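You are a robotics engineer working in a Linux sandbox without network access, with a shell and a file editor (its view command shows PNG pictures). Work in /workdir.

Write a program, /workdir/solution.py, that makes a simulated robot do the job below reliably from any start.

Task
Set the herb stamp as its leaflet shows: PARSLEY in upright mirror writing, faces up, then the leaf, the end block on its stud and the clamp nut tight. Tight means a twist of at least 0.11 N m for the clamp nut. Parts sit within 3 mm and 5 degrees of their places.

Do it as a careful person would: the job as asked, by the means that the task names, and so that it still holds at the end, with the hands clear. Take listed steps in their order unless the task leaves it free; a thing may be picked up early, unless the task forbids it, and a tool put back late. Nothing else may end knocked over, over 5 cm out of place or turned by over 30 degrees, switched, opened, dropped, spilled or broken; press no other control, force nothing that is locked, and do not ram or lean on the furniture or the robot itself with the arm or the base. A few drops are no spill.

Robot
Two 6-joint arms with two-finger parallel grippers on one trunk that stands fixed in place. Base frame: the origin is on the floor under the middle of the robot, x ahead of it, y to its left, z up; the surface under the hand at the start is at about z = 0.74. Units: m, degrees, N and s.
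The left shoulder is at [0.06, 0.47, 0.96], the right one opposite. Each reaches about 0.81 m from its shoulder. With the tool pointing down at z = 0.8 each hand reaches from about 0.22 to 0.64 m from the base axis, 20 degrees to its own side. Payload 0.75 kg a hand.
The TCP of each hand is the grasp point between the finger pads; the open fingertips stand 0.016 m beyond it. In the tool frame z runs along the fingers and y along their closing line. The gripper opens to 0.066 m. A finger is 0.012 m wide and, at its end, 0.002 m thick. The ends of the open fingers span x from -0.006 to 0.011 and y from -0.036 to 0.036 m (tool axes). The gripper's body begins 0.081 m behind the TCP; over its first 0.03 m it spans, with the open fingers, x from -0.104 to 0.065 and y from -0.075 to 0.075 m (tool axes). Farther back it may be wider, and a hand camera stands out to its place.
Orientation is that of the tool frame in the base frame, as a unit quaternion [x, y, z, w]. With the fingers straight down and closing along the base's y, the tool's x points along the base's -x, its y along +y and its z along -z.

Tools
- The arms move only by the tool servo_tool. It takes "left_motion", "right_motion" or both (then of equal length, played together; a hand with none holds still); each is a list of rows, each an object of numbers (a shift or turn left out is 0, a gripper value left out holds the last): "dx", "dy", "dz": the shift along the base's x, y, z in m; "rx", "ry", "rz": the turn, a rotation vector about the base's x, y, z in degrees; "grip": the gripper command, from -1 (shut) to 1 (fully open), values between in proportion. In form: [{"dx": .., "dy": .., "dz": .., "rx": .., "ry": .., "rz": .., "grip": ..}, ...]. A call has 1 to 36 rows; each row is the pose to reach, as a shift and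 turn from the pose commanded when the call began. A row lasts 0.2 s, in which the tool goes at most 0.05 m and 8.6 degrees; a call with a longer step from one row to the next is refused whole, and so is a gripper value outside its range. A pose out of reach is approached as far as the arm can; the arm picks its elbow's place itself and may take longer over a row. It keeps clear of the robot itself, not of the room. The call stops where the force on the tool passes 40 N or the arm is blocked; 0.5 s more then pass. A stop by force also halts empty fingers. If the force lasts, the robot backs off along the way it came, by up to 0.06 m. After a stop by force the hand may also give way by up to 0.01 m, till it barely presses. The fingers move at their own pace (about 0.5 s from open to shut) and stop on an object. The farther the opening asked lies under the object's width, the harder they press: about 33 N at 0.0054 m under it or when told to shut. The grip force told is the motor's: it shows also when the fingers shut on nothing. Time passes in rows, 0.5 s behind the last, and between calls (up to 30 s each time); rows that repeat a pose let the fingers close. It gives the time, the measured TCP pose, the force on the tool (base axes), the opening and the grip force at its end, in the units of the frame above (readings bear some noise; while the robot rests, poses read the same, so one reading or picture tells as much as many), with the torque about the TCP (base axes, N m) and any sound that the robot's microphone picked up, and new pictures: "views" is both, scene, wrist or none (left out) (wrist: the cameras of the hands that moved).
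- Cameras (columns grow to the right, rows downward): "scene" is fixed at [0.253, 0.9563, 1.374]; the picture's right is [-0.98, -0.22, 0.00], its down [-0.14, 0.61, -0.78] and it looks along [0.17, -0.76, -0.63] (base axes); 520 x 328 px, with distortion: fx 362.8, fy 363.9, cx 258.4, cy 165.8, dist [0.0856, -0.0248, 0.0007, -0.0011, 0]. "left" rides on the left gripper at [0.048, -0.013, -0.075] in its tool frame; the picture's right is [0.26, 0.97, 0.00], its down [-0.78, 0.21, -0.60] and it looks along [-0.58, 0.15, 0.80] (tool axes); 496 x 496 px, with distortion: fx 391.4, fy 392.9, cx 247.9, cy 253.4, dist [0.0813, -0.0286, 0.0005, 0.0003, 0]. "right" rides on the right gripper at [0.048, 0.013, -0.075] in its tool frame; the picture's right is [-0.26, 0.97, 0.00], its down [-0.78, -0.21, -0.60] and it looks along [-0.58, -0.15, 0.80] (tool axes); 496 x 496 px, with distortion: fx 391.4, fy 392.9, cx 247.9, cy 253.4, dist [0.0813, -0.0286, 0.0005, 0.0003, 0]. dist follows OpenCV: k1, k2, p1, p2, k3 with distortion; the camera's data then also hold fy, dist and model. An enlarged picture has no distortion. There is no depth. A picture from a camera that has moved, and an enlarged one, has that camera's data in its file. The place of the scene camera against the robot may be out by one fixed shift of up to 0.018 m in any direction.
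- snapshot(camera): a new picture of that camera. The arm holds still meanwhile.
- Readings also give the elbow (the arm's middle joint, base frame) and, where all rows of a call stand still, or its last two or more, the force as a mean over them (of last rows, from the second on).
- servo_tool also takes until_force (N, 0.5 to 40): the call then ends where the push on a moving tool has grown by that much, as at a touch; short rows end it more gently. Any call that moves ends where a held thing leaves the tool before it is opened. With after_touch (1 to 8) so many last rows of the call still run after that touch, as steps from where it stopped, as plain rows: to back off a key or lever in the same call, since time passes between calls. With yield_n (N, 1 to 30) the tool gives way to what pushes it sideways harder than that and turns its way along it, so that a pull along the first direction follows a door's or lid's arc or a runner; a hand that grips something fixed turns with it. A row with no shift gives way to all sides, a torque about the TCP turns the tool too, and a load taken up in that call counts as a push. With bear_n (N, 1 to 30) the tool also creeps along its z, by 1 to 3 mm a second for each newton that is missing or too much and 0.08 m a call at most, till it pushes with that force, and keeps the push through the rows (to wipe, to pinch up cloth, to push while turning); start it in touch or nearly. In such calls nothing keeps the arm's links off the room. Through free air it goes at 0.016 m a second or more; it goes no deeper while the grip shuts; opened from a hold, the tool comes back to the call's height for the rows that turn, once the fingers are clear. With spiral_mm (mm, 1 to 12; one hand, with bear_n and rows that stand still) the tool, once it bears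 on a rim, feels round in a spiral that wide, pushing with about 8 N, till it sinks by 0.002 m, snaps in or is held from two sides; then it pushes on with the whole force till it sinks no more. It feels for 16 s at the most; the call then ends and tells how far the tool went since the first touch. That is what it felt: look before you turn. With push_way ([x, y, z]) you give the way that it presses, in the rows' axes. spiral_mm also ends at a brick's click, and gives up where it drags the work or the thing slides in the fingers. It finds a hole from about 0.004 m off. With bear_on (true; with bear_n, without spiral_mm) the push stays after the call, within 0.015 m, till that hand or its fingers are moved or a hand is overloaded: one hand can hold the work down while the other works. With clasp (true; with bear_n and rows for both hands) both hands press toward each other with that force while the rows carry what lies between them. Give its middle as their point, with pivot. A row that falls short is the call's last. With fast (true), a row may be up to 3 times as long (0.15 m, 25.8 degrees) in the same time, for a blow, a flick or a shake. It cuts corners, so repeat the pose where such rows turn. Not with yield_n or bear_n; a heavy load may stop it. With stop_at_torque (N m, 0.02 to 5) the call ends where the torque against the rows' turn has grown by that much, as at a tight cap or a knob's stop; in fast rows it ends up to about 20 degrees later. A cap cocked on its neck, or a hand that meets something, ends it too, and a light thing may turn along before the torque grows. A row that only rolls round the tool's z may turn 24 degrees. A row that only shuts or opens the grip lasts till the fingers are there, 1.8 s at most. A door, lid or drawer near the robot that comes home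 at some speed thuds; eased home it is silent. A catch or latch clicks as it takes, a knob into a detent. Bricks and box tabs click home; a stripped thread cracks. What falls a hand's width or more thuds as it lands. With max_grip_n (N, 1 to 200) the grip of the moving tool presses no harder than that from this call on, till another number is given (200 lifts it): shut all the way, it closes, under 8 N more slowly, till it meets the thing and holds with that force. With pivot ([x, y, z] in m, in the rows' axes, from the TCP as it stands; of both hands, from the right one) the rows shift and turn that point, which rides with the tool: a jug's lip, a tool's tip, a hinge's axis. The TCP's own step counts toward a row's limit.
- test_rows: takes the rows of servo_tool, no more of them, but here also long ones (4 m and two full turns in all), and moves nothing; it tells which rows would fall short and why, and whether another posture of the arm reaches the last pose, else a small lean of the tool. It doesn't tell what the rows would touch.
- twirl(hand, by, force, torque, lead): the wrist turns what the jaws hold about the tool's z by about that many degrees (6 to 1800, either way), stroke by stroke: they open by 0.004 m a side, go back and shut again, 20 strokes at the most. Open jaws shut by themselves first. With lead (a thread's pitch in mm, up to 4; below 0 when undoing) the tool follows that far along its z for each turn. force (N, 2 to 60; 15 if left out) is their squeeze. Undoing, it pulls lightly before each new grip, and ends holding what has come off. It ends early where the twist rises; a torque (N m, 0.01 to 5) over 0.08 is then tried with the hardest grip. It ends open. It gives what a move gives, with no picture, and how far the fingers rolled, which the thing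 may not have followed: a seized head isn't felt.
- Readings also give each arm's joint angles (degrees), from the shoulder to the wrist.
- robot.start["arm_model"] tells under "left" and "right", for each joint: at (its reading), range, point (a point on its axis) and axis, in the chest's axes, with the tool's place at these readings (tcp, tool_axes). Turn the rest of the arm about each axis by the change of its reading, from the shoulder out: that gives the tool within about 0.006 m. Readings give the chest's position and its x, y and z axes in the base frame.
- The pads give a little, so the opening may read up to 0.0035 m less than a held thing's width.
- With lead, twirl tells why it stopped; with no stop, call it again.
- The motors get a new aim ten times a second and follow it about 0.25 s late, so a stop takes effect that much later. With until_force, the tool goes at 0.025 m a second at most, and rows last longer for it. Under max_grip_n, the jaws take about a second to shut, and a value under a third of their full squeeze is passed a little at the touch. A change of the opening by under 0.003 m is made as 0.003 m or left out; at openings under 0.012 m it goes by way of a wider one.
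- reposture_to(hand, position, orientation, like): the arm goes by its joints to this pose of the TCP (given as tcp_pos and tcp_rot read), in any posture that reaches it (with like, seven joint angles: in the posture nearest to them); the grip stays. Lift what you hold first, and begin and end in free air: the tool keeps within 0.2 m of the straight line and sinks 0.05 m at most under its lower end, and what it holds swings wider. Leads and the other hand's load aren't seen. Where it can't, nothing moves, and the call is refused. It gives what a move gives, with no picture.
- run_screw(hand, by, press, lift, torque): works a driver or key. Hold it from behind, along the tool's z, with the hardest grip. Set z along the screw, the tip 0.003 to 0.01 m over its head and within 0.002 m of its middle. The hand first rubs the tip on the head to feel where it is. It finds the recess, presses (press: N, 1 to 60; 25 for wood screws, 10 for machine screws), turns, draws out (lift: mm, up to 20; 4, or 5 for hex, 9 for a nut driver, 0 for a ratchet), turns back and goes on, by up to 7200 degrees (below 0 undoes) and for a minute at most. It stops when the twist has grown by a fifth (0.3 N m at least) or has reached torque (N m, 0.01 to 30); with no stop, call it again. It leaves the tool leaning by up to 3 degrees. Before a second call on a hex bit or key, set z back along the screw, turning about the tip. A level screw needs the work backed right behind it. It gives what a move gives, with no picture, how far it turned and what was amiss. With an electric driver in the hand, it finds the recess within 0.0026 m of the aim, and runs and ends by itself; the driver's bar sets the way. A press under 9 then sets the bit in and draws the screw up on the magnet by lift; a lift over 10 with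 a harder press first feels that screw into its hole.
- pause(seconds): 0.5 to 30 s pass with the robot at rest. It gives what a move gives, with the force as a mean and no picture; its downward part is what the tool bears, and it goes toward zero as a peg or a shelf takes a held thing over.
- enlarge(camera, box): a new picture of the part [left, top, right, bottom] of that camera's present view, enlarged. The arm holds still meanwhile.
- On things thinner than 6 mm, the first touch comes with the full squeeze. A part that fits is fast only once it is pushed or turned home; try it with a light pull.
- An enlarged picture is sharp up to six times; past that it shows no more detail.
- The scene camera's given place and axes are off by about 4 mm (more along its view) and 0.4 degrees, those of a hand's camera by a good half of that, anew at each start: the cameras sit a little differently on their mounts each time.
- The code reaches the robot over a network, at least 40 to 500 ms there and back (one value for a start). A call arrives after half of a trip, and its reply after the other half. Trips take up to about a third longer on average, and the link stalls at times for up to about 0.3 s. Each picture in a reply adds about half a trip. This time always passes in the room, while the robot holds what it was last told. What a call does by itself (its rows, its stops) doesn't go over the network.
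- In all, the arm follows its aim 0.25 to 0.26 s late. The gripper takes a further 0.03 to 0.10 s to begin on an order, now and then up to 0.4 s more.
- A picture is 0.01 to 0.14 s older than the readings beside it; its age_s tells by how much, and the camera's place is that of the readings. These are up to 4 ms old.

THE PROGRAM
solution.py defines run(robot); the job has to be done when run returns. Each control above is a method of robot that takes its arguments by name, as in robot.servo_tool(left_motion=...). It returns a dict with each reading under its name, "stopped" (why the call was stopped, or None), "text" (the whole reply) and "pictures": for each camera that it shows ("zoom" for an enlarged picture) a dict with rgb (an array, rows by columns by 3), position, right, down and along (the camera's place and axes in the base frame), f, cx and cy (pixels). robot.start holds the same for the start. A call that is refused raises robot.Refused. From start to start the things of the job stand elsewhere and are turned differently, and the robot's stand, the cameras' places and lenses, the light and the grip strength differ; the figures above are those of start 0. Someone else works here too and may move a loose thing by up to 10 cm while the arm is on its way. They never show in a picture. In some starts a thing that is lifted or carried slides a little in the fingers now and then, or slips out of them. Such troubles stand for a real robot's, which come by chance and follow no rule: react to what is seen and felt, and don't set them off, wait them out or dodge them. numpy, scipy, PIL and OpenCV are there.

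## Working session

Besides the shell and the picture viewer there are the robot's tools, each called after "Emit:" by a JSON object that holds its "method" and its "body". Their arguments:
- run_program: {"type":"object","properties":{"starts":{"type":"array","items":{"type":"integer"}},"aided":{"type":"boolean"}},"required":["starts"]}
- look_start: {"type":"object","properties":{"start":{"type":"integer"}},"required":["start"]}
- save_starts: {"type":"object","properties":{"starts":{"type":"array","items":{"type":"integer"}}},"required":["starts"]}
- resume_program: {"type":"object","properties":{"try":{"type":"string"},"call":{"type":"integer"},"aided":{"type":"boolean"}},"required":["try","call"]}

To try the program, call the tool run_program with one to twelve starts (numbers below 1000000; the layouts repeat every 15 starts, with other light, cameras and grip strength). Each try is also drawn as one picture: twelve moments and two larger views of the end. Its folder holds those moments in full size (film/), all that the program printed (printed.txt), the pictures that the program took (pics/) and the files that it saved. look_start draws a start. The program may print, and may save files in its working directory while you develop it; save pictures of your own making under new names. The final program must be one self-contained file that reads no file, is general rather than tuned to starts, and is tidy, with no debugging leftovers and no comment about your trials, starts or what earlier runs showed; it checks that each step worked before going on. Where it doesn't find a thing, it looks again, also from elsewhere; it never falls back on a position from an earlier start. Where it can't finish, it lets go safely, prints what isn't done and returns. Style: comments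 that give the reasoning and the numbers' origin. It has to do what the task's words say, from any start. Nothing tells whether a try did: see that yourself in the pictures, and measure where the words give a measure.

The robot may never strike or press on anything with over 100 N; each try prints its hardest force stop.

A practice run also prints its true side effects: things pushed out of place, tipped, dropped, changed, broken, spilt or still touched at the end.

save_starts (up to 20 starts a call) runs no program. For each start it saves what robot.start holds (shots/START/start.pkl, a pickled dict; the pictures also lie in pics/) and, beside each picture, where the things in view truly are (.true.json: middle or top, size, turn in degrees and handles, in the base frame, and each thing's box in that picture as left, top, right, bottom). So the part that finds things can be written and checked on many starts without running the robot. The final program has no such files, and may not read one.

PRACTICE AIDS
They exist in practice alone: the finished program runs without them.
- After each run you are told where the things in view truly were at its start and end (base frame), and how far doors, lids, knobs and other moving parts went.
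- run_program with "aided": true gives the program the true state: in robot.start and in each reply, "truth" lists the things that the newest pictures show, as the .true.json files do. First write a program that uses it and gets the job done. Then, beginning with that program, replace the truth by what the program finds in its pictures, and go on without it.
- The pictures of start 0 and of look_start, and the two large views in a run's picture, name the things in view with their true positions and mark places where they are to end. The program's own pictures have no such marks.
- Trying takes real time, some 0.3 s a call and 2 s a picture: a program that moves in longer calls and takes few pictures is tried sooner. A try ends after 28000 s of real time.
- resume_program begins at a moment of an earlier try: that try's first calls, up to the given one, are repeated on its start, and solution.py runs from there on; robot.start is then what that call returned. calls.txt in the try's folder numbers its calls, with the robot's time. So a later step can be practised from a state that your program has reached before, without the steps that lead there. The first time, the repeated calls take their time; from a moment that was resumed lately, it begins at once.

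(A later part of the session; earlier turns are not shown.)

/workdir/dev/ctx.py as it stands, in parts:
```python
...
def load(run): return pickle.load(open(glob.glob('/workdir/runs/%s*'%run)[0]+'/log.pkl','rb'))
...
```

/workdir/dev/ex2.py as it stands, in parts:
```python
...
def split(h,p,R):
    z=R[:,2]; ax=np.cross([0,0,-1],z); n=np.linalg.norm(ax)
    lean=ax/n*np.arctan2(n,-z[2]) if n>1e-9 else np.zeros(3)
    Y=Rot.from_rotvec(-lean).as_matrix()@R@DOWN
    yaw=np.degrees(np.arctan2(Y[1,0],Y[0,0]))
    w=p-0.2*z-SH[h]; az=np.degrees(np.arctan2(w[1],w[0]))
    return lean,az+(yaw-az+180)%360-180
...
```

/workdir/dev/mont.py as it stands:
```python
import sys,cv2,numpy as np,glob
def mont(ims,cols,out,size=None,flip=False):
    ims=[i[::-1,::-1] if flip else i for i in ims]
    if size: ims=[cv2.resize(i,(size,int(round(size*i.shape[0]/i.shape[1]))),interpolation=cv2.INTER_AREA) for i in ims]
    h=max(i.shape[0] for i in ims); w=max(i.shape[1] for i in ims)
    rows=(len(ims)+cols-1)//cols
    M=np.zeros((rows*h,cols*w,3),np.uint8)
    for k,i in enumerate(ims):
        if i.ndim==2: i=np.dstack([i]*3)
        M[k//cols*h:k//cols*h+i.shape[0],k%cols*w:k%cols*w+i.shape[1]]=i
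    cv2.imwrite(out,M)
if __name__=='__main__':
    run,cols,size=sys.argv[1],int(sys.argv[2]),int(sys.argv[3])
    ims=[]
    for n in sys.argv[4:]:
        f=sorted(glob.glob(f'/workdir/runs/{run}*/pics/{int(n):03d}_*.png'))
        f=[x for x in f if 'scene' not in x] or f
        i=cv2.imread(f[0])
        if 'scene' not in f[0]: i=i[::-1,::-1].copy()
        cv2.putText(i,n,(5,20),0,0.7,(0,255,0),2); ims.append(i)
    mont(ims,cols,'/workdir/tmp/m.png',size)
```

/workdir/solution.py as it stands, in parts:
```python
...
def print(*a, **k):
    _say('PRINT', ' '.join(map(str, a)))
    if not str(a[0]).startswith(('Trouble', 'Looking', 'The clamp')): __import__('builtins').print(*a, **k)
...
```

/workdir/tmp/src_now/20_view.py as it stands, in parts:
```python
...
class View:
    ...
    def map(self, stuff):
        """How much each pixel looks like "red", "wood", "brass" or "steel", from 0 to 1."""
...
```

```bash
cd /workdir && cat dev/trailer.py; cat dev/fits.py; cat dev/ctx.py
```

```text
# ===== development harness (not part of the final program) =====
import os, pickle, sys, time, traceback, functools
RESUME = None
import warnings; warnings.filterwarnings("ignore", "Gimbal")
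class _Rec:
    def __init__(s, robot, replay=()):
        s.r, s.replay, s.log, s.truth = robot, list(replay), [], {}
        s.Refused = getattr(robot, 'Refused', RuntimeError)
        s.start = s.take('start', {}, s.replay.pop(0)[2] if s.replay else robot.start)
    def take(s, name, kw, r):
        s.log.append((name, kw, r)); s.time = r.get('time_s') or getattr(s, 'time', 0)
        for t in r.get('truth') or []: s.truth[t['name']] = t
        if r.get('stopped'): _say('STOP', r['stopped'][:110])
        return {k: v for k, v in r.items() if k != 'truth'}
    def __getattr__(s, name):
        def f(**kw):
            if s.replay:
                n, k, r = s.replay.pop(0)
                assert n == name, (n, name)
            elif s.r is None: raise SystemExit('end of log')
            else: r = getattr(s.r, name)(**kw)
            return s.take(name, kw, r)
        return f
_D = dict(depth=0, rec=None, out=None, dir='.')
def _fmt(x):
    if isinstance(x, Thing): return x.name
    if isinstance(x, Hand): return x.side
    if isinstance(x, Grasp): return 'grasp(%s w%.0f lean%d skew%d along%d cost%.0f)' % (x.hand.side, x.width, x.lean, x.skew, x.along, x.cost)
    if isinstance(x, np.ndarray) and x.shape == (4, 4):
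        if x[2, 2] < -0.3: return '[%.1f %.1f %.1f|y%.1f l%.1f]' % (*x[:3, 3], yaw_of(x), angle_between(x[:3, 2], -EZ))
        return '[%.1f %.1f %.1f|%.1f %.1f %.1f]' % (*x[:3, 3], *Rotation.from_matrix(x[:3, :3]).as_euler('xyz', degrees=True))
    if isinstance(x, np.ndarray): return np.array2string(x, precision=1, suppress_small=True, threshold=12)
    if isinstance(x, float): return '%.2f' % x
    if isinstance(x, (list, tuple)): return '(' + ' '.join(map(_fmt, x)) + ')' if len(x) < 6 else '(%d)' % len(x)
    return type(x).__name__ if isinstance(x, View) else str(x)
def _say(*a):
    rec = _D['rec']
    _D['out'].write('%4d %s%s\n' % (len(rec.log) - 1 if rec else 0, ' ' * _D['depth'], ' '.join(map(_fmt, a)))); _D['out'].flush()
def _true(thing):
    for n, t in _D['rec'].truth.items():
        if n in (thing.name, 'stamp ' + thing.name, thing.name + ' block', 'letter %s block' % thing.name.lower()):
            return 'true %s y%.0f t%.0f' % (np.round(np.array(t['centre']) * 1000).astype(int), t['yaw'], t['tilt'])
    return ''
def _trace(cls, name, after=None, before=True):
    f = getattr(cls, name)
    @functools.wraps(f)
    def g(self, *a, **k):
        if before: _say(name, *a, *k.values())
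        _D['depth'] += 1
        try:
            r = f(self, *a, **k)
            try:
                if after: after(self, r, *a, **k)
            except Exception as e: _say('HOOK', name, repr(e))
            return r
        finally: _D['depth'] -= 1
    setattr(cls, name, g)
def _overlay(view, fit, screens, tag):
    p = close_up(view, fit.shape, fit.pose); z = 2
    im = cv2.resize(np.clip(p.rgb[..., ::-1], 0, 255).astype(np.uint8), None, fx=z, fy=z, interpolation=cv2.INTER_CUBIC)
    e, _ = seen_edges(p, fit.shape, fit.pose, max(fit.shape.step, 3 / p.scale_at(fit.pose[:3, 3])), screens)
    for uv, k in zip(p.project(apply(fit.pose, e[:, :3])), e[:, 9]):
        cv2.circle(im, tuple(np.round(((uv + 0.5) * z - 0.5) * 4).astype(int).tolist()), 4, [(0, 255, 0), (255, 0, 255), (255, 255, 0), (0, 255, 255), (255, 0, 0), (0, 128, 255), (0, 0, 255)][int(k)], -1, cv2.LINE_AA, 2)
    im = im[::-1, ::-1].copy(); cv2.putText(im, '%s %.2f' % (tag, fit.support), (4, 18), 0, 0.6, (0, 255, 0), 2)
    cv2.imwrite('%s/fits/%s.jpg' % (_D['dir'], tag), im)
_track, _run = track, run
def track(view, shape, pose, slack, radius, screens=()):
    fit = _track(view, shape, pose, slack, radius, screens); d = inverse(pose) @ fit.pose
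    _say('track', shape.name, 'sup %.2f seen %.2f' % (fit.support, fit.seen), 'd', d, '->', fit.pose)
    _overlay(view, fit, screens, '%04d_%s' % (len(_D['rec'].log) - 1, str(shape.name).replace(' ', '')))
    return fit
def print(*a, **k):
    _say('PRINT', ' '.join(map(str, a)))
    if not str(a[0]).startswith(('Trouble', 'Looking', 'The clamp')): __import__('builtins').print(*a, **k)
for _c in (Worker, Job):
    for _n in [n for n, f in vars(_c).items() if callable(f) and n[0] != '_' and n not in ('park', 'travel', 'hold_at', 'step', 'work', 'awkward', 'held_at', 'watch', 'watch_again', 'look_at_held', 'calibrate')]: _trace(_c, _n)
_trace(Worker, 'watch', lambda s, r, hand, thing, *a, **k: _say('seen', thing.name, thing.middle, 'y%.1f' % heading(thing.pose[:3, 0]), _true(thing)), False)
_trace(Worker, 'look_at_held', lambda s, r, hand, **k: _say('hold', inverse(frame(DOWN)) @ hand.hold, 'w%.1f' % hand.opening, 'at', hand.pose @ hand.hold, _true(hand.held)), False)
_trace(Job, 'held_at', lambda s, r: _say('rel', inverse(s.bench.holder.pose) @ s.setter.pose @ s.setter.hold), False)
_trace(Bench, 'sits', lambda s, r, view, part: _say('sits', part.name, bool(r)), False)
_trace(Worker, 'calibrate', lambda s, r, *a: [_say('offsets', h.side, h.offsets, np.sqrt(np.diag(getattr(h, 'offset_doubt', np.eye(6))))) for h in s.hands], False)
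_trace(Worker, 'survey', lambda s, r, *a: [_say(t.name, 'None' if t.lost else t.middle, '' if t.lost else 'y%.0f up%.1f' % (heading(t.pose[:3, 0]), t.pose[2, 2]), _true(t)) for t in [s.bench.holder, *s.bench.parts]], False)
_trace(Worker, 'seek', lambda s, r, t: _say('found', t.name, t.pose, _true(t)), False)
_F = lambda s: np.array(s.reply[s.side + '_wrist_force'])
_trace(Arm, 'move', lambda s, r, *T, **k: _say('move', s.side[0], T[-1], 'off', s.pose[:3, 3] - T[-1][:3, 3], 'F', _F(s), 'w%.1f' % s.opening), False)
_trace(Arm, 'roll', lambda s, r, to, **k: _say('roll', float(to), 'at %.1f' % s.joints[5], 'twist', float(s.twist), 'F', _F(s), 'w%.1f' % s.opening), False)
_trace(Arm, 'renew_command', lambda s, r: _say('renewed', s.side, s.pose, s.reply['time_s']), False)
_trace(Arm, 'grip', lambda s, r, o, **k: _say('grip', o, 'w%.1f f%.0f' % (s.opening, s.reply[s.side + '_grasp_force']), s.pose), False)
def run(robot, replay=(), where='.'):
    os.makedirs(where + '/fits', exist_ok=True); _D.update(out=open(where + '/trace.txt', 'w'), dir=where); t0 = time.time(); c0 = time.process_time()
    if RESUME: replay = pickle.load(open(RESUME[0] + '/log.pkl', 'rb'))[:RESUME[1] + 1]
    rec = _D['rec'] = _Rec(robot, replay)
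    try: _run(rec)
    except Exception: _say(traceback.format_exc()); print('CRASH', traceback.format_exc().strip().split('\n')[-1][:150])
    finally:
        if robot is not None:
            rec.snapshot(camera='scene'); pickle.dump(rec.log, open('log.pkl', 'wb'))
        print('calls %d sim %.0f real %.0f cpu %.0f' % (len(rec.log), rec.time, time.time() - t0, time.process_time() - c0))
"""python fits.py RUN cols size n n n : montage of overlays -> tmp/m.png"""
import sys,glob,cv2
from mont import mont
d='/workdir/tmp/re' if sys.argv[1]=='re' else glob.glob('/workdir/runs/%s*'%sys.argv[1])[0]
F=[f for n in sys.argv[4:] for f in sorted(glob.glob(d+'/fits/%04d_%s*'%(int(n.split(':')[0]),(n.split(':')+[''])[1])))]
mont([cv2.imread(f) for f in F],int(sys.argv[2]),'/workdir/tmp/m.png',int(sys.argv[3]))
"""helpers: replay a run up to a call, keeping the job and all views"""
import glob,sys,pickle,os,io,contextlib
sys.path.insert(0,'/workdir/dev')
exec(compile(''.join(open(f).read() for f in sorted(glob.glob('/workdir/src/[0-9]*.py')))+open('/workdir/dev/trailer.py').read(),'/workdir/solution.py','exec'))
from mont import mont
from builtins import print as say
def load(run): return pickle.load(open(glob.glob('/workdir/runs/%s*'%run)[0]+'/log.pkl','rb'))
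class Fake:
    Refused=RuntimeError
    def __init__(s,start): s.start=start
def shots_of(L,hands):
    out={}
    for i,(n,k,r) in enumerate(L):
        for h in hands:
            if n=='servo_tool' and h.side in r.get('pictures',{}):
                h.read(r); rgb=r['pictures'][h.side]['rgb'].astype(np.float32)
                out[i]=(h,(np.clip(cv2.remap(rgb,*h.straighten,cv2.INTER_CUBIC),0,255),h.joints,h.opening))
    return out
def prepared(run):
    """job with calibrated hands, and a function for the view of each call"""
    L=load(run); _D.update(out=open(os.devnull,'w'),dir='/workdir/tmp/re'); _D['rec']=type('R',(),dict(log=[0],truth={}))()
    job=Job(Fake(L[0][2])); S=shots_of(L,job.hands); f='/workdir/tmp/cal_%s.pkl'%run
    first=[i for i in S if S[i][0].forward(S[i][1][1])[2,3]>940]; first=[i for k,i in enumerate(first) if i==sorted(S)[k]]
    if os.path.exists(f):
        for h,v in zip(job.hands,pickle.load(open(f,'rb'))): h.mount,h.gains,h.offsets=v
    else:
        for h in job.hands: h.calibrate_camera([S[i][1] for i in first if S[i][0] is h])
        job.calibrate([S[i] for i in first]); pickle.dump([(h.mount,h.gains,h.offsets) for h in job.hands],open(f,'wb'))
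    return job,L,first,lambda i:S[i][0].develop(S[i][1])
def truth_at(L,i):
    T={}
    for n,k,r in L[:i+1]:
        for t in r.get('truth') or []: T[t['name']]=t
    return T
def drawn(view,fit,tag='',screens=()):
    _overlay(view,fit,screens,'x'); im=cv2.imread('/workdir/tmp/re/fits/x.jpg'); cv2.putText(im,tag,(4,50),0,0.9,(0,255,255),2); return im
fmt=_fmt; D=_D
```

```bash
cd /workdir/dev && cat mont.py && python mont.py 033_start150 3 480 192 199 203 206 208 215 && cp ../tmp/m.png ../tmp/m1.png && python mont.py 033_start148 3 480 394 396 407 413 415 417
```

```text
import sys,cv2,numpy as np,glob
def mont(ims,cols,out,size=None,flip=False):
    ims=[i[::-1,::-1] if flip else i for i in ims]
    if size: ims=[cv2.resize(i,(size,int(round(size*i.shape[0]/i.shape[1]))),interpolation=cv2.INTER_AREA) for i in ims]
    h=max(i.shape[0] for i in ims); w=max(i.shape[1] for i in ims)
    rows=(len(ims)+cols-1)//cols
    M=np.zeros((rows*h,cols*w,3),np.uint8)
    for k,i in enumerate(ims):
        if i.ndim==2: i=np.dstack([i]*3)
        M[k//cols*h:k//cols*h+i.shape[0],k%cols*w:k%cols*w+i.shape[1]]=i
    cv2.imwrite(out,M)
if __name__=='__main__':
    run,cols,size=sys.argv[1],int(sys.argv[2]),int(sys.argv[3])
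    ims=[]
    for n in sys.argv[4:]:
        f=sorted(glob.glob(f'/workdir/runs/{run}*/pics/{int(n):03d}_*.png'))
        f=[x for x in f if 'scene' not in x] or f
        i=cv2.imread(f[0])
        if 'scene' not in f[0]: i=i[::-1,::-1].copy()
        cv2.putText(i,n,(5,20),0,0.7,(0,255,0),2); ims.append(i)
    mont(ims,cols,'/workdir/tmp/m.png',size)Traceback (most recent call last):
  File "/workdir/dev/mont.py", line 18, in <module>
    i=cv2.imread(f[0])
                 ~^^^
IndexError: list index out of range
```

View /workdir/tmp/m1.png

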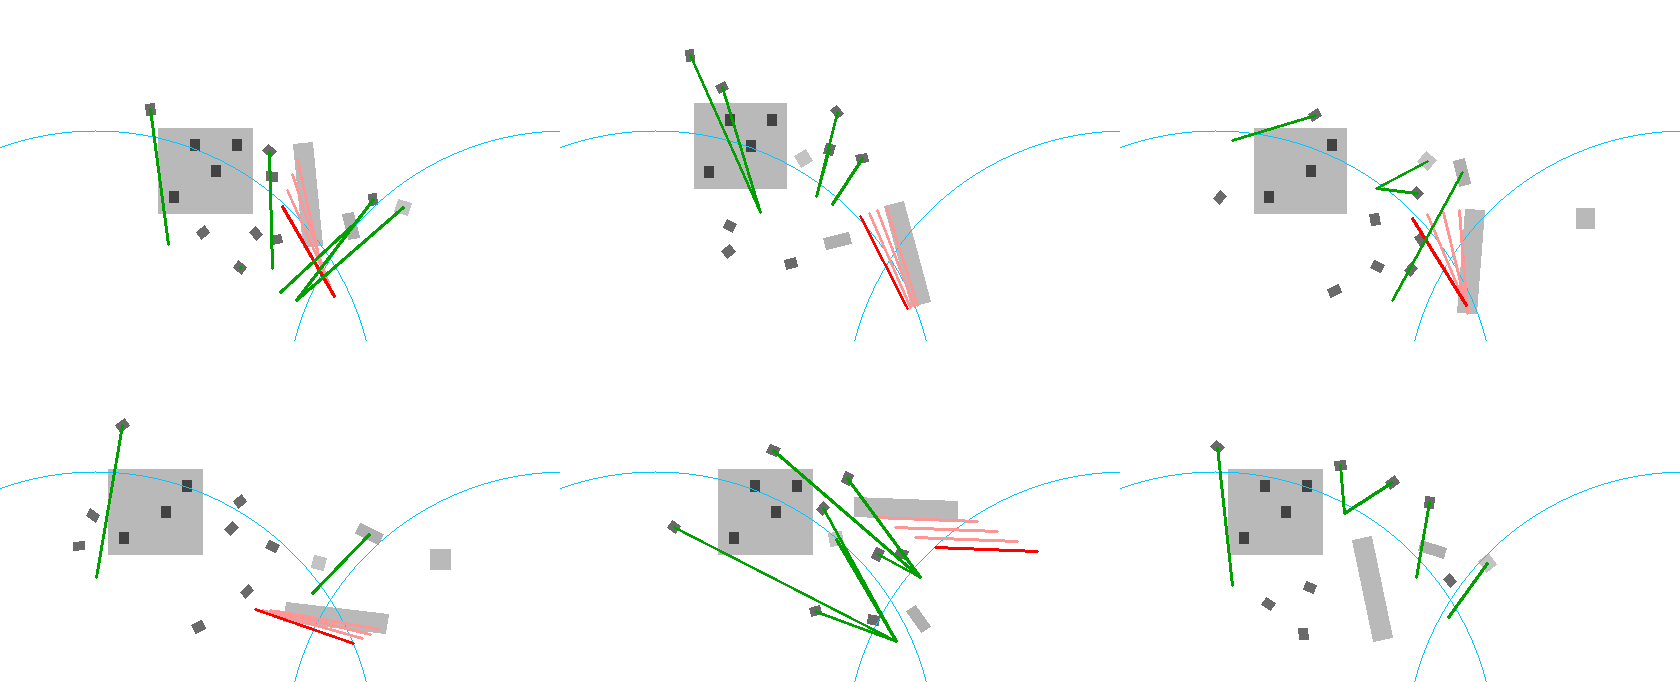

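View /workdir/tmp/m.png

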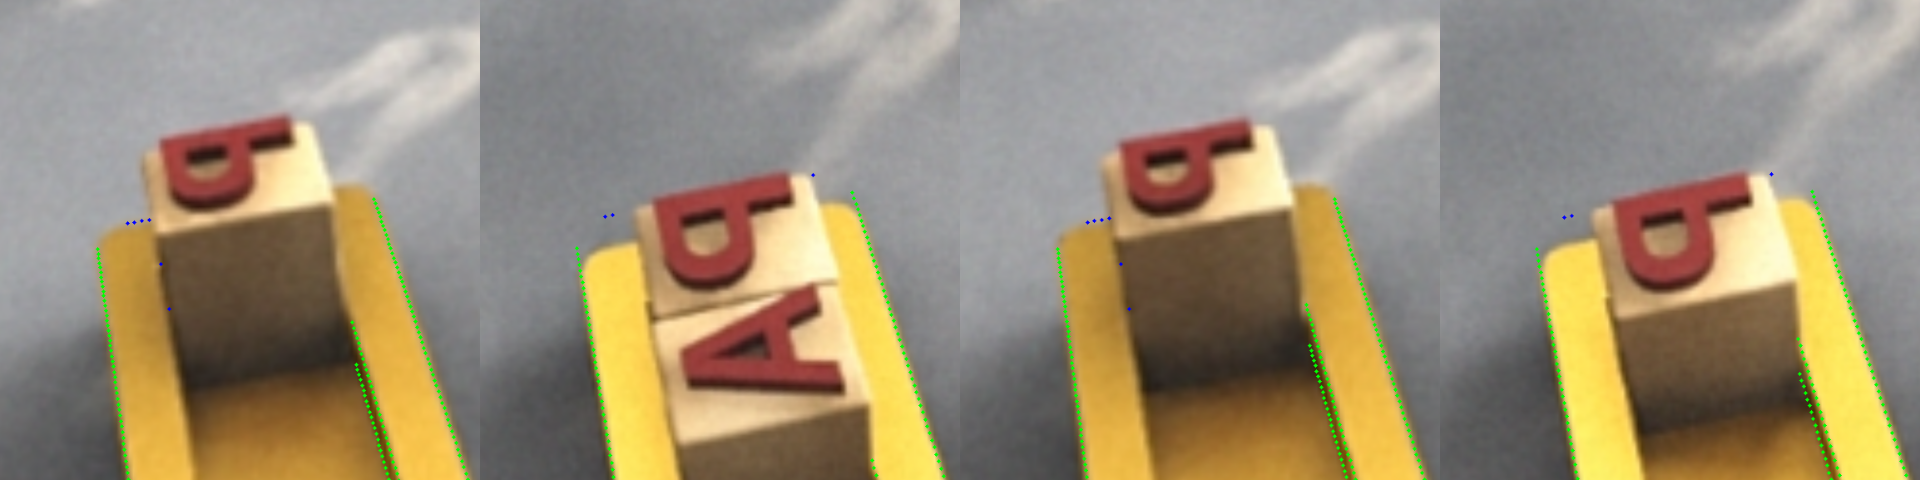

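```bash
cd /workdir/dev && ls ../runs/033_start150/pics | head -5; ls ../runs/033_start150/pics | wc -l; cat > pic.py <<'EOF'
"""python pic.py RUN cols size n n n : the wrist pictures of these calls -> tmp/m.png"""
import sys,glob,pickle,cv2
from mont import mont
L=pickle.load(open(glob.glob('/workdir/runs/%s*'%sys.argv[1])[0]+'/log.pkl','rb')); ims=[]
for n in map(int,sys.argv[4:]):
    k=next(k for k in range(n,len(L)) if L[k][2].get('pictures'))
    name,p=next(iter(L[k][2]['pictures'].items())); i=p['rgb'][...,::-1]
    i=(i if name=='scene' else i[::-1,::-1]).copy(); cv2.putText(i,str(k),(5,20),0,0.7,(0,255,0),2); ims.append(i)
mont(ims,int(sys.argv[2]),'/workdir/tmp/m.png',int(sys.argv[3]))
EOF
python pic.py 033_start150 3 480 192 199 203 206 208 215 && cp ../tmp/m.png ../tmp/m1.png && python pic.py 033_start148 3 480 394 396 407 413 415 417
```

```text
000_left.json
000_left.png
000_right.json
000_right.png
000_scene.json
742
```

View /workdir/tmp/m1.png

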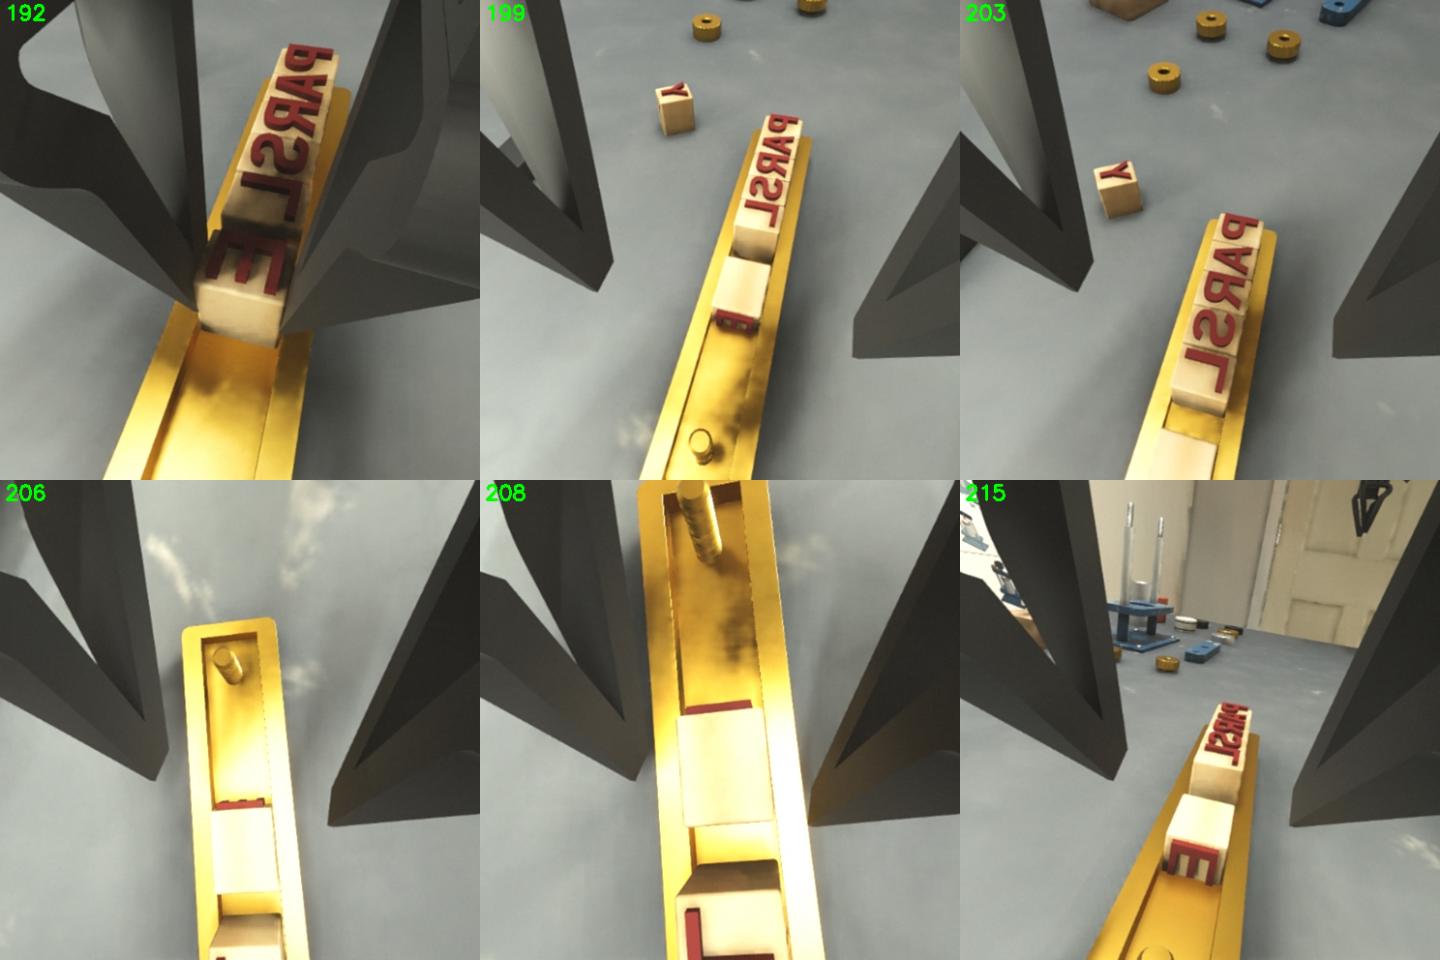

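View /workdir/tmp/m.png

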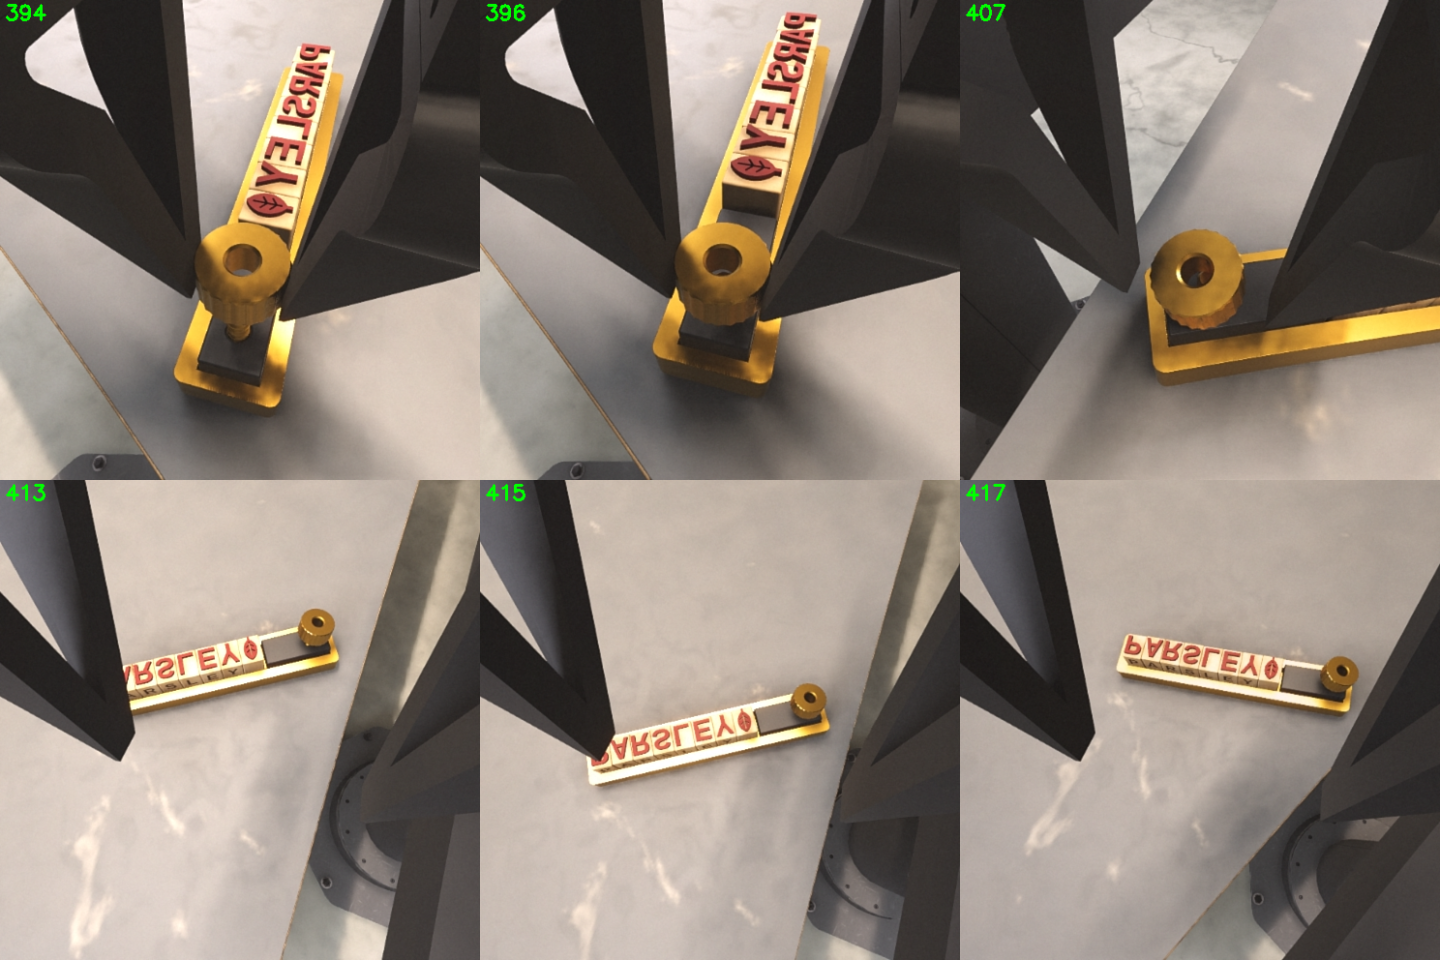

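```bash
cd /workdir && cat > dev/probe.py <<'EOF'
import pickle,sys
run,a,b,name=sys.argv[1],int(sys.argv[2]),int(sys.argv[3]),sys.argv[4]
import glob
L=pickle.load(open(glob.glob('/workdir/runs/%s*'%run)[0]+'/log.pkl','rb'))
calls=[(n,k) for n,k,r in L[a+1:b+1]]
open('/workdir/solution.py','w').write('''
import pickle
CALLS=%r
def run(robot):
    log=[('start',{},robot.start)]
    for i,(n,k) in enumerate(CALLS):
        if n=='servo_tool': k['views']='wrist'
        r=getattr(robot,n)(**k); log.append((n,k,r))
        print(%d+i,[(t['name'],t['centre'],t['yaw'],t['tilt']) for t in r.get('truth') or [] if any(w in t['name'] for w in %r)])
    pickle.dump(log,open('log.pkl','wb'))
'''%(calls,a+1,name.split(',')))
EOF
python dev/probe.py 033_start150 192 197 'letter e,letter l'; cd dev; python fits.py 033_start148 2 480 407 396:clamp
```

```text
(no output)
```

Emit:
{"method": "resume_program", "body": {"try": "033_start150", "call": 192, "aided": true}}

```text
start 150: the program crashed; ended at 460 s after 0 calls; force stops 0; side effects: st e is still touched; picture: runs/034_start150/film.png
truly, at the start (base frame, m): stamp holder middle [0.312, 0.168, 0.758], turned -68.0 degrees; letter e block middle [0.596, 0.322, 0.755], turned 114.0 degrees; letter s block middle [0.563, 0.14, 0.755], turned 133.0 degrees; letter a block middle [0.551, 0.321, 0.755], turned -51.0 degrees; letter p block middle [0.635, 0.215, 0.762], turned -150.0 degrees; leaf block middle [0.503, 0.616, 0.755], turned -22.0 degrees; letter y block middle [0.432, 0.089, 0.755], turned 146.0 degrees; letter r block middle [0.49, 0.275, 0.755], turned 113.0 degrees; letter l block middle [0.538, 0.21, 0.755], turned -138.0 degrees; end block middle [0.482, 0.178, 0.748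], turned 108.0 degrees; clamp nut middle [0.496, -0.024, 0.746], turned -22.0 degrees; thumb nut middle [0.444, -0.12, 0.747], turned -90.0 degrees; thumb nut middle [0.514, -0.11, 0.747], turned -90.0 degrees; letter t block middle [0.539, 0.429, 0.763], turned -90.0 degrees; letter v block middle [0.591, 0.387, 0.763], turned -90.0 degrees; letter board middle [0.539, 0.45, 0.746], turned -90.0 degrees
truly, at the end (base frame, m): stamp holder middle [0.317, 0.162, 0.758], turned -67.0 degrees; letter e block middle [0.315, 0.167, 0.763], turned -67.0 degrees; letter s block middle [0.33, 0.132, 0.763], turned -67.0 degrees; letter a block middle [0.343, 0.1, 0.763], turned -67.0 degrees; letter p block middle [0.35, 0.084, 0.763], turned -67.0 degrees; leaf block middle [0.503, 0.616, 0.755], turned -22.0 degrees; letter y block middle [0.432, 0.089, 0.755], turned 146.0 degrees; letter r block middle [0.337, 0.116, 0.763], turned -67.0 degrees; letter l block middle [0.323, 0.147, 0.763], turned -67.0 degrees; end block middle [0.482, 0.178, 0.748], turned 108.0 degrees; clamp nut middle [0.496, -0.024, 0.746], turned -22.0 degrees; square die middle [0.464, -0.57, 0.747], turned -90.0 degrees; thumb nut middle [0.444, -0.12, 0.747], turned -90.0 degrees; herb marker middle [0.641, 0.135, 0.743], turned -88.0 degrees; clover die middle [0.459, -0.49, 0.747], turned -90.0 degrees; thumb nut middle [0.514, -0.11, 0.747], turned -90.0 degrees
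                                                                                                                                                                                                                                                                                                                                                                                                                                                                                                                                                                                                                                                                                                                                                                                                                                                                                                                                                                                                                                                                                                                                                                                                                                                                                                                                                                                                                                                                                                                                                                                                                                                                                                                                                                                                                                                                                                                                                                                                                                                                                                                                                                                                                                                                                                                                                                                                                                                                                                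                                                             ^^
NameError: name 'np' is not defined
```

View /workdir/tmp/m.png

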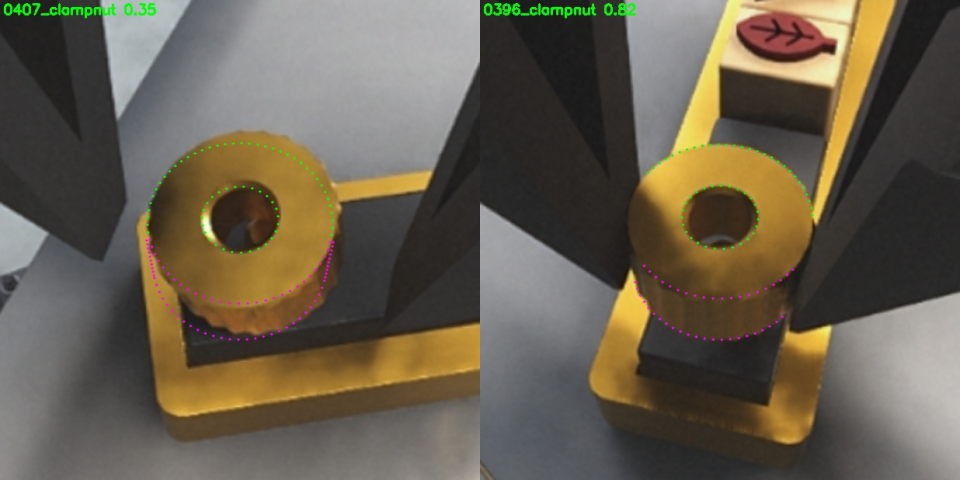

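```bash
cd /workdir && sed -i 's/^import pickle$/import pickle, numpy as np/' dev/probe.py && python dev/probe.py 033_start150 192 197 'letter e,letter l' && head -c 100 solution.py && cd dev && python - <<'EOF'
import pickle,glob,numpy as np
L=pickle.load(open(glob.glob('/workdir/runs/033_start148')[0]+'/log.pkl','rb'))
for i in range(398,408):
    n,k,r=L[i]
    rows=k.get('left_motion',[])
    print(i,n,len(rows),{a:round(b,4) for a,b in rows[-1].items()} if rows else '',r['left_tcp_pos'],r['left_joint angles'],r['left_wrist_force'],r['left_torque'],r['time_s'],[(t['centre'],t['tilt']) for t in r.get('truth') or [] if t['name']=='clamp nut'])
print(L[402][2]['text'][:900])
EOF
```

```text
import pickle, numpy as np
CALLS=[('servo_tool', {'left_motion': [{'dx': -0.001896481621273722, 'dy398 servo_tool 4 {'dx': 0.0004, 'dy': 0.0006, 'dz': 0.0, 'rx': 0.002, 'ry': 0.0021, 'rz': -0.0019} [0.2806, -0.0307, 0.7952] [67.1, 52.6, 0.0, 57.0, -2.4, 73.3, 95.6] [0.5, -1.1, -0.9] [0.04, -0.03, 0.01] 913.0 [([0.276, -0.035, 0.784], 1)]
399 servo_tool 7 {'dx': -0.0043, 'dy': 0.0019, 'dz': -0.0175, 'rx': 1.0312, 'ry': 0.4332, 'rz': -0.0325} [0.281, -0.0318, 0.7923] [67.1, 52.7, 0.0, 57.2, -2.4, 72.5, 95.6] [-0.7, 3.4, 8.8] [-0.02, 0.0, -0.02] 914.9 [([0.276, -0.036, 0.781], 1)]
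400 servo_tool 16 {'dx': 0.0032, 'dy': -0.0058, 'dz': 0.0198, 'rx': -2.2389, 'ry': -0.934, 'rz': -0.0106} [0.2813, -0.0289, 0.7889] [67.0, 52.7, 0.0, 58.0, -2.5, 72.0, 95.3] [-0.7, -0.3, -1.5] [-0.02, -0.02, 0.01] 918.7 [([0.277, -0.034, 0.778], 0)]
401 servo_tool 20 {'dx': 0.0, 'dy': 0.0, 'dz': -0.0012, 'rx': 6.2157, 'ry': 2.0995, 'rz': -156.1849} [0.2814, -0.0313, 0.7922] [67.1, 52.5, 0.0, 57.7, -2.8, 72.0, -59.8] [0.1, 1.6, -1.0] [0.02, -0.01, 0.02] 923.4 [([0.276, -0.037, 0.781], 2)]
402 servo_tool 15 {'dx': 0.0, 'dy': 0.0, 'dz': -0.0008, 'rx': 4.0402, 'ry': 1.3647, 'rz': -101.5202} [0.2809, -0.0319, 0.7927] [67.2, 52.4, 0.0, 57.8, -2.6, 71.9, -161.4] [0.1, 0.4, -1.2] [-0.04, -0.03, 0.02] 927.0 [([0.275, -0.036, 0.782], 2)]
403 servo_tool 3 {'dx': 0.0, 'dy': 0.0, 'dz': 0.0, 'rx': 0.0, 'ry': 0.0, 'rz': 0.0} [0.281, -0.0333, 0.7921] [67.2, 52.4, 0.0, 57.9, -2.6, 71.3, -161.5] [1.1, -5.0, -1.9] [0.04, 0.0, 0.01] 928.4 [([0.275, -0.038, 0.78], 14)]
404 servo_tool 20 {'dx': -0.0, 'dy': -0.0, 'dz': 0.001, 'rx': -6.2843, 'ry': -2.1227, 'rz': 157.9081} [0.2807, -0.0338, 0.7956] [67.2, 52.4, 0.0, 57.3, -2.4, 72.2, -4.5] [-0.4, -2.1, 0.6] [0.02, -0.01, 0.0] 932.9 [([0.275, -0.038, 0.78], 14)]
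405 servo_tool 20 {'dx': -0.0, 'dy': -0.0, 'dz': 0.001, 'rx': -6.2843, 'ry': -2.1227, 'rz': 157.9081} [0.2807, -0.034, 0.7954] [67.2, 52.3, 0.0, 57.4, -2.4, 72.0, 153.5] [1.6, -2.2, -1.0] [-0.01, 0.02, -0.07] 937.5 [([0.275, -0.038, 0.78], 14)]
406 servo_tool 3 {'dx': -0.0, 'dy': -0.0, 'dz': 0.0, 'rx': -0.3142, 'ry': -0.1061, 'rz': 7.8954} [0.2807, -0.0339, 0.7955] [67.2, 52.3, 0.0, 57.4, -2.5, 72.0, 161.4] [1.4, -1.2, -1.1] [-0.06, -0.01, -0.04] 938.7 [([0.275, -0.038, 0.78], 14)]
407 servo_tool 1 {'dx': 0.0, 'dy': 0.0, 'dz': 0.0, 'rx': 0.0, 'ry': 0.0, 'rz': 0.0} [0.2807, -0.0339, 0.7956] [67.2, 52.3, 0.0, 57.4, -2.5, 72.0, 161.4] [0.9, -1.4, -0.7] [-0.06, 0.01, -0.05] 939.4 [([0.275, -0.038, 0.78], 14)]
time_s: 927.0
left_tcp_pos: [0.2809, -0.0319, 0.7927]
left_tcp_rot: [0.908, -0.417, 0.001, -0.029]
left_wrist_force: [0.1, 0.4, -1.2]
left_mean force: [0.21, -0.07, -0.86]
left_torque: [-0.04, -0.03, 0.02]
left_gripper_width: 0.024
left_grasp_force: 33.3
left_joint angles: [67.2, 52.4, 0.0, 57.8, -2.6, 71.9, -161.4]
left_elbow: [0.166, 0.217, 1.096]
right_tcp_pos: [0.2634, -0.5914, 0.9811]
right_tcp_rot: [-0.017, 1.0, 0.012, 0.007]
right_wrist_force: [-0.2, 0.5, 0.3]
right_mean force: [0.12, 0.03, 0.16]
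right_torque: [-0.02, 0.01, -0.03]
right_gripper_width: 0.056
right_grasp_force: 0.0
right_joint angles: [-32.2, -21.0, 0.0, 126.6, 1.6, 74.5, -34.6]
right_elbow: [0.0159, -0.4421, 1.2612]
left joints allow a turn about the tool's z of: [10.0, -330.0]
chest position: [-0.0, -0.0001, 0.96]
chest axes: [[1.0, 0.0, 0.0], [0.0, 1.0, 0.0], [0.0, 0.0, 1.0]]
```

Emit:
{"method": "resume_program", "body": {"try": "033_start150", "call": 192, "aided": true}}

```text
start 150: the program ran to its end; ended at 471 s after 5 calls; force stops 0; side effects: none; picture: runs/035_start150/film.png
truly, at the start (base frame, m): stamp holder middle [0.312, 0.168, 0.758], turned -68.0 degrees; letter e block middle [0.596, 0.322, 0.755], turned 114.0 degrees; letter s block middle [0.563, 0.14, 0.755], turned 133.0 degrees; letter a block middle [0.551, 0.321, 0.755], turned -51.0 degrees; letter p block middle [0.635, 0.215, 0.762], turned -150.0 degrees; leaf block middle [0.503, 0.616, 0.755], turned -22.0 degrees; letter y block middle [0.432, 0.089, 0.755], turned 146.0 degrees; letter r block middle [0.49, 0.275, 0.755], turned 113.0 degrees; letter l block middle [0.538, 0.21, 0.755], turned -138.0 degrees; end block middle [0.482, 0.178, 0.748], turned 108.0 degrees; clamp nut middle [0.496, -0.024, 0.746], turned -22.0 degrees; thumb nut middle [0.444, -0.12, 0.747], turned -90.0 degrees; thumb nut middle [0.514, -0.11, 0.747], turned -90.0 degrees; letter t block middle [0.539, 0.429, 0.763], turned -90.0 degrees; letter v block middle [0.591, 0.387, 0.763], turned -90.0 degrees; letter board middle [0.539, 0.45, 0.746], turned -90.0 degrees
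truly, at the end (base frame, m): stamp holder middle [0.318, 0.161, 0.758], turned -67.0 degrees; letter e block middle [0.317, 0.162, 0.763], turned -67.0 degrees; letter s block middle [0.331, 0.13, 0.763], turned -67.0 degrees; letter a block middle [0.345, 0.099, 0.763], turned -67.0 degrees; letter p block middle [0.351, 0.083, 0.763], turned -67.0 degrees; leaf block middle [0.503, 0.616, 0.755], turned -22.0 degrees; letter y block middle [0.432, 0.089, 0.755], turned 146.0 degrees; letter r block middle [0.338, 0.114, 0.763], turned -67.0 degrees; letter l block middle [0.324, 0.146, 0.763], turned -67.0 degrees; end block middle [0.482, 0.178, 0.748], turned 108.0 degrees; clamp nut middle [0.496, -0.024, 0.746], turned -22.0 degrees; thumb nut middle [0.444, -0.12, 0.747], turned -90.0 degrees; square die middle [0.464, -0.57, 0.747], turned -90.0 degrees; clover die middle [0.459, -0.49, 0.747], turned -90.0 degrees; herb marker middle [0.641, 0.135, 0.743], turned -88.0 degrees; thumb nut middle [0.514, -0.11, 0.747], turned -90.0 degrees
193 [('letter e block', [0.317, 0.161, 0.763], -67.0, 1), ('letter l block', [0.324, 0.146, 0.763], -67.0, 1)]
194 [('letter e block', [0.319, 0.16, 0.764], -67.0, 1), ('letter l block', [0.325, 0.144, 0.764], -67.0, 2)]
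195 [('letter e block', [0.319, 0.16, 0.765], -67.0, 2), ('letter l block', [0.325, 0.144, 0.764], -67.0, 2)]
196 [('letter e block', [0.317, 0.162, 0.763], -67.0, 0), ('letter l block', [0.324, 0.146, 0.763], -67.0, 0)]
197 [('letter e block', [0.317, 0.162, 0.763], -67.0, 0), ('letter l block', [0.324, 0.146, 0.763], -67.0, 0)]
```

```bash
cd /workdir/dev && cat > tru.py <<'EOF'
"""python tru.py RUN a b names : true places at these calls"""
import pickle,glob,sys
L=pickle.load(open(glob.glob('/workdir/runs/%s*'%sys.argv[1])[0]+'/log.pkl','rb'))
for i in range(int(sys.argv[2]),int(sys.argv[3])+1):
    n,k,r=L[i]; s='left' if 'left_motion' in k else 'right'
    print(i,n[:5],len(k.get(s+'_motion',[])),r.get(s+'_gripper_width'),r.get(s+'_wrist_force'),*['%s %s y%.0f t%.0f;'%(t['name'].replace('letter ','').replace(' block',''),[round(c*1000) for c in t['centre']],t['yaw'],t['tilt']) for t in r.get('truth') or [] if any(w in t['name'] for w in sys.argv[4].split(','))])
EOF
python tru.py 033_start150 190 199 'letter e,letter l,letter p,holder'; python tru.py 033_start148 396 404 'clamp,holder,end'
```

```text
190 servo 7 0.0211 [-0.6, -0.9, 0.8] stamp holder [317, 162, 758] y-67 t0; e [314, 166, 769] y-67 t9; p [350, 84, 763] y-67 t0; l [323, 147, 763] y-67 t0;
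191 servo 11 0.0211 [-2.2, 3.1, 1.9] stamp holder [317, 162, 758] y-67 t0; e [315, 167, 763] y-67 t1; p [350, 84, 763] y-67 t0; l [323, 147, 763] y-67 t0;
192 servo 1 0.0211 [-2.2, 2.2, 3.3] stamp holder [317, 162, 758] y-67 t0; e [315, 167, 763] y-67 t1; p [350, 84, 763] y-67 t0; l [323, 147, 763] y-67 t0;
193 servo 11 0.0211 [-4.6, 2.9, -1.1] stamp holder [317, 162, 758] y-67 t0; e [317, 161, 764] y-67 t2; p [350, 84, 763] y-67 t2; l [323, 146, 763] y-67 t1;
194 servo 7 0.0211 [-5.5, 5.4, -1.3] stamp holder [318, 161, 758] y-67 t0; e [319, 159, 765] y-67 t2; p [352, 82, 763] y-67 t4; l [325, 144, 765] y-67 t2;
195 servo 4 0.0211 [-1.3, 0.4, -0.7] stamp holder [318, 161, 758] y-67 t0; e [319, 160, 765] y-67 t2; p [351, 82, 763] y-67 t3; l [325, 144, 764] y-67 t2;
196 servo 3 0.04 [-0.8, 0.4, -0.4] stamp holder [318, 161, 758] y-67 t0; e [311, 178, 757] y113 t90; p [351, 83, 763] y-67 t0; l [324, 146, 763] y-67 t0;
197 servo 12 0.04 [0.4, -1.6, -0.4] stamp holder [318, 161, 758] y-67 t0; e [311, 178, 757] y113 t90; p [351, 83, 763] y-67 t0; l [324, 146, 763] y-67 t0;
198 servo 7 0.066 [2.2, -1.5, 0.1] stamp holder [318, 161, 758] y-67 t0; e [311, 178, 757] y113 t90; p [351, 83, 763] y-67 t0; l [324, 146, 763] y-67 t0;
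199 servo 1 0.066 [2.2, -1.2, -0.9] stamp holder [318, 161, 758] y-67 t0; e [311, 178, 757] y113 t90; p [351, 83, 763] y-67 t0; l [324, 146, 763] y-67 t0;
396 servo 1 0.024 [-0.6, 1.0, -1.0] stamp holder [347, 10, 758] y31 t0; end [287, -28, 756] y31 t0; clamp nut [274, -35, 784] y138 t1;
397 servo 4 0.024 [-1.3, 0.3, -0.8] stamp holder [347, 10, 758] y31 t0; end [287, -28, 756] y31 t0; clamp nut [275, -35, 784] y138 t1;
398 servo 4 0.024 [0.5, -1.1, -0.9] stamp holder [347, 10, 758] y31 t0; end [287, -28, 756] y31 t0; clamp nut [276, -35, 784] y138 t1;
399 servo 7 0.024 [-0.7, 3.4, 8.8] stamp holder [347, 10, 758] y31 t0; end [287, -28, 756] y31 t0; clamp nut [276, -36, 781] y138 t1;
400 servo 16 0.024 [-0.7, -0.3, -1.5] stamp holder [347, 10, 758] y31 t0; end [286, -27, 756] y31 t0; clamp nut [277, -34, 778] y138 t0;
401 servo 20 0.024 [0.1, 1.6, -1.0] stamp holder [347, 9, 758] y32 t0; end [287, -28, 756] y32 t0; clamp nut [276, -37, 781] y-18 t2;
402 servo 15 0.024 [0.1, 0.4, -1.2] stamp holder [347, 9, 758] y32 t0; end [287, -28, 756] y32 t0; clamp nut [275, -36, 782] y-119 t2;
403 servo 3 0.0384 [1.1, -5.0, -1.9] stamp holder [347, 9, 758] y32 t0; end [287, -28, 756] y32 t0; clamp nut [275, -38, 780] y-119 t14;
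404 servo 20 0.0384 [-0.4, -2.1, 0.6] stamp holder [347, 9, 758] y32 t0; end [287, -28, 756] y32 t0; clamp nut [275, -38, 780] y-119 t14;
```

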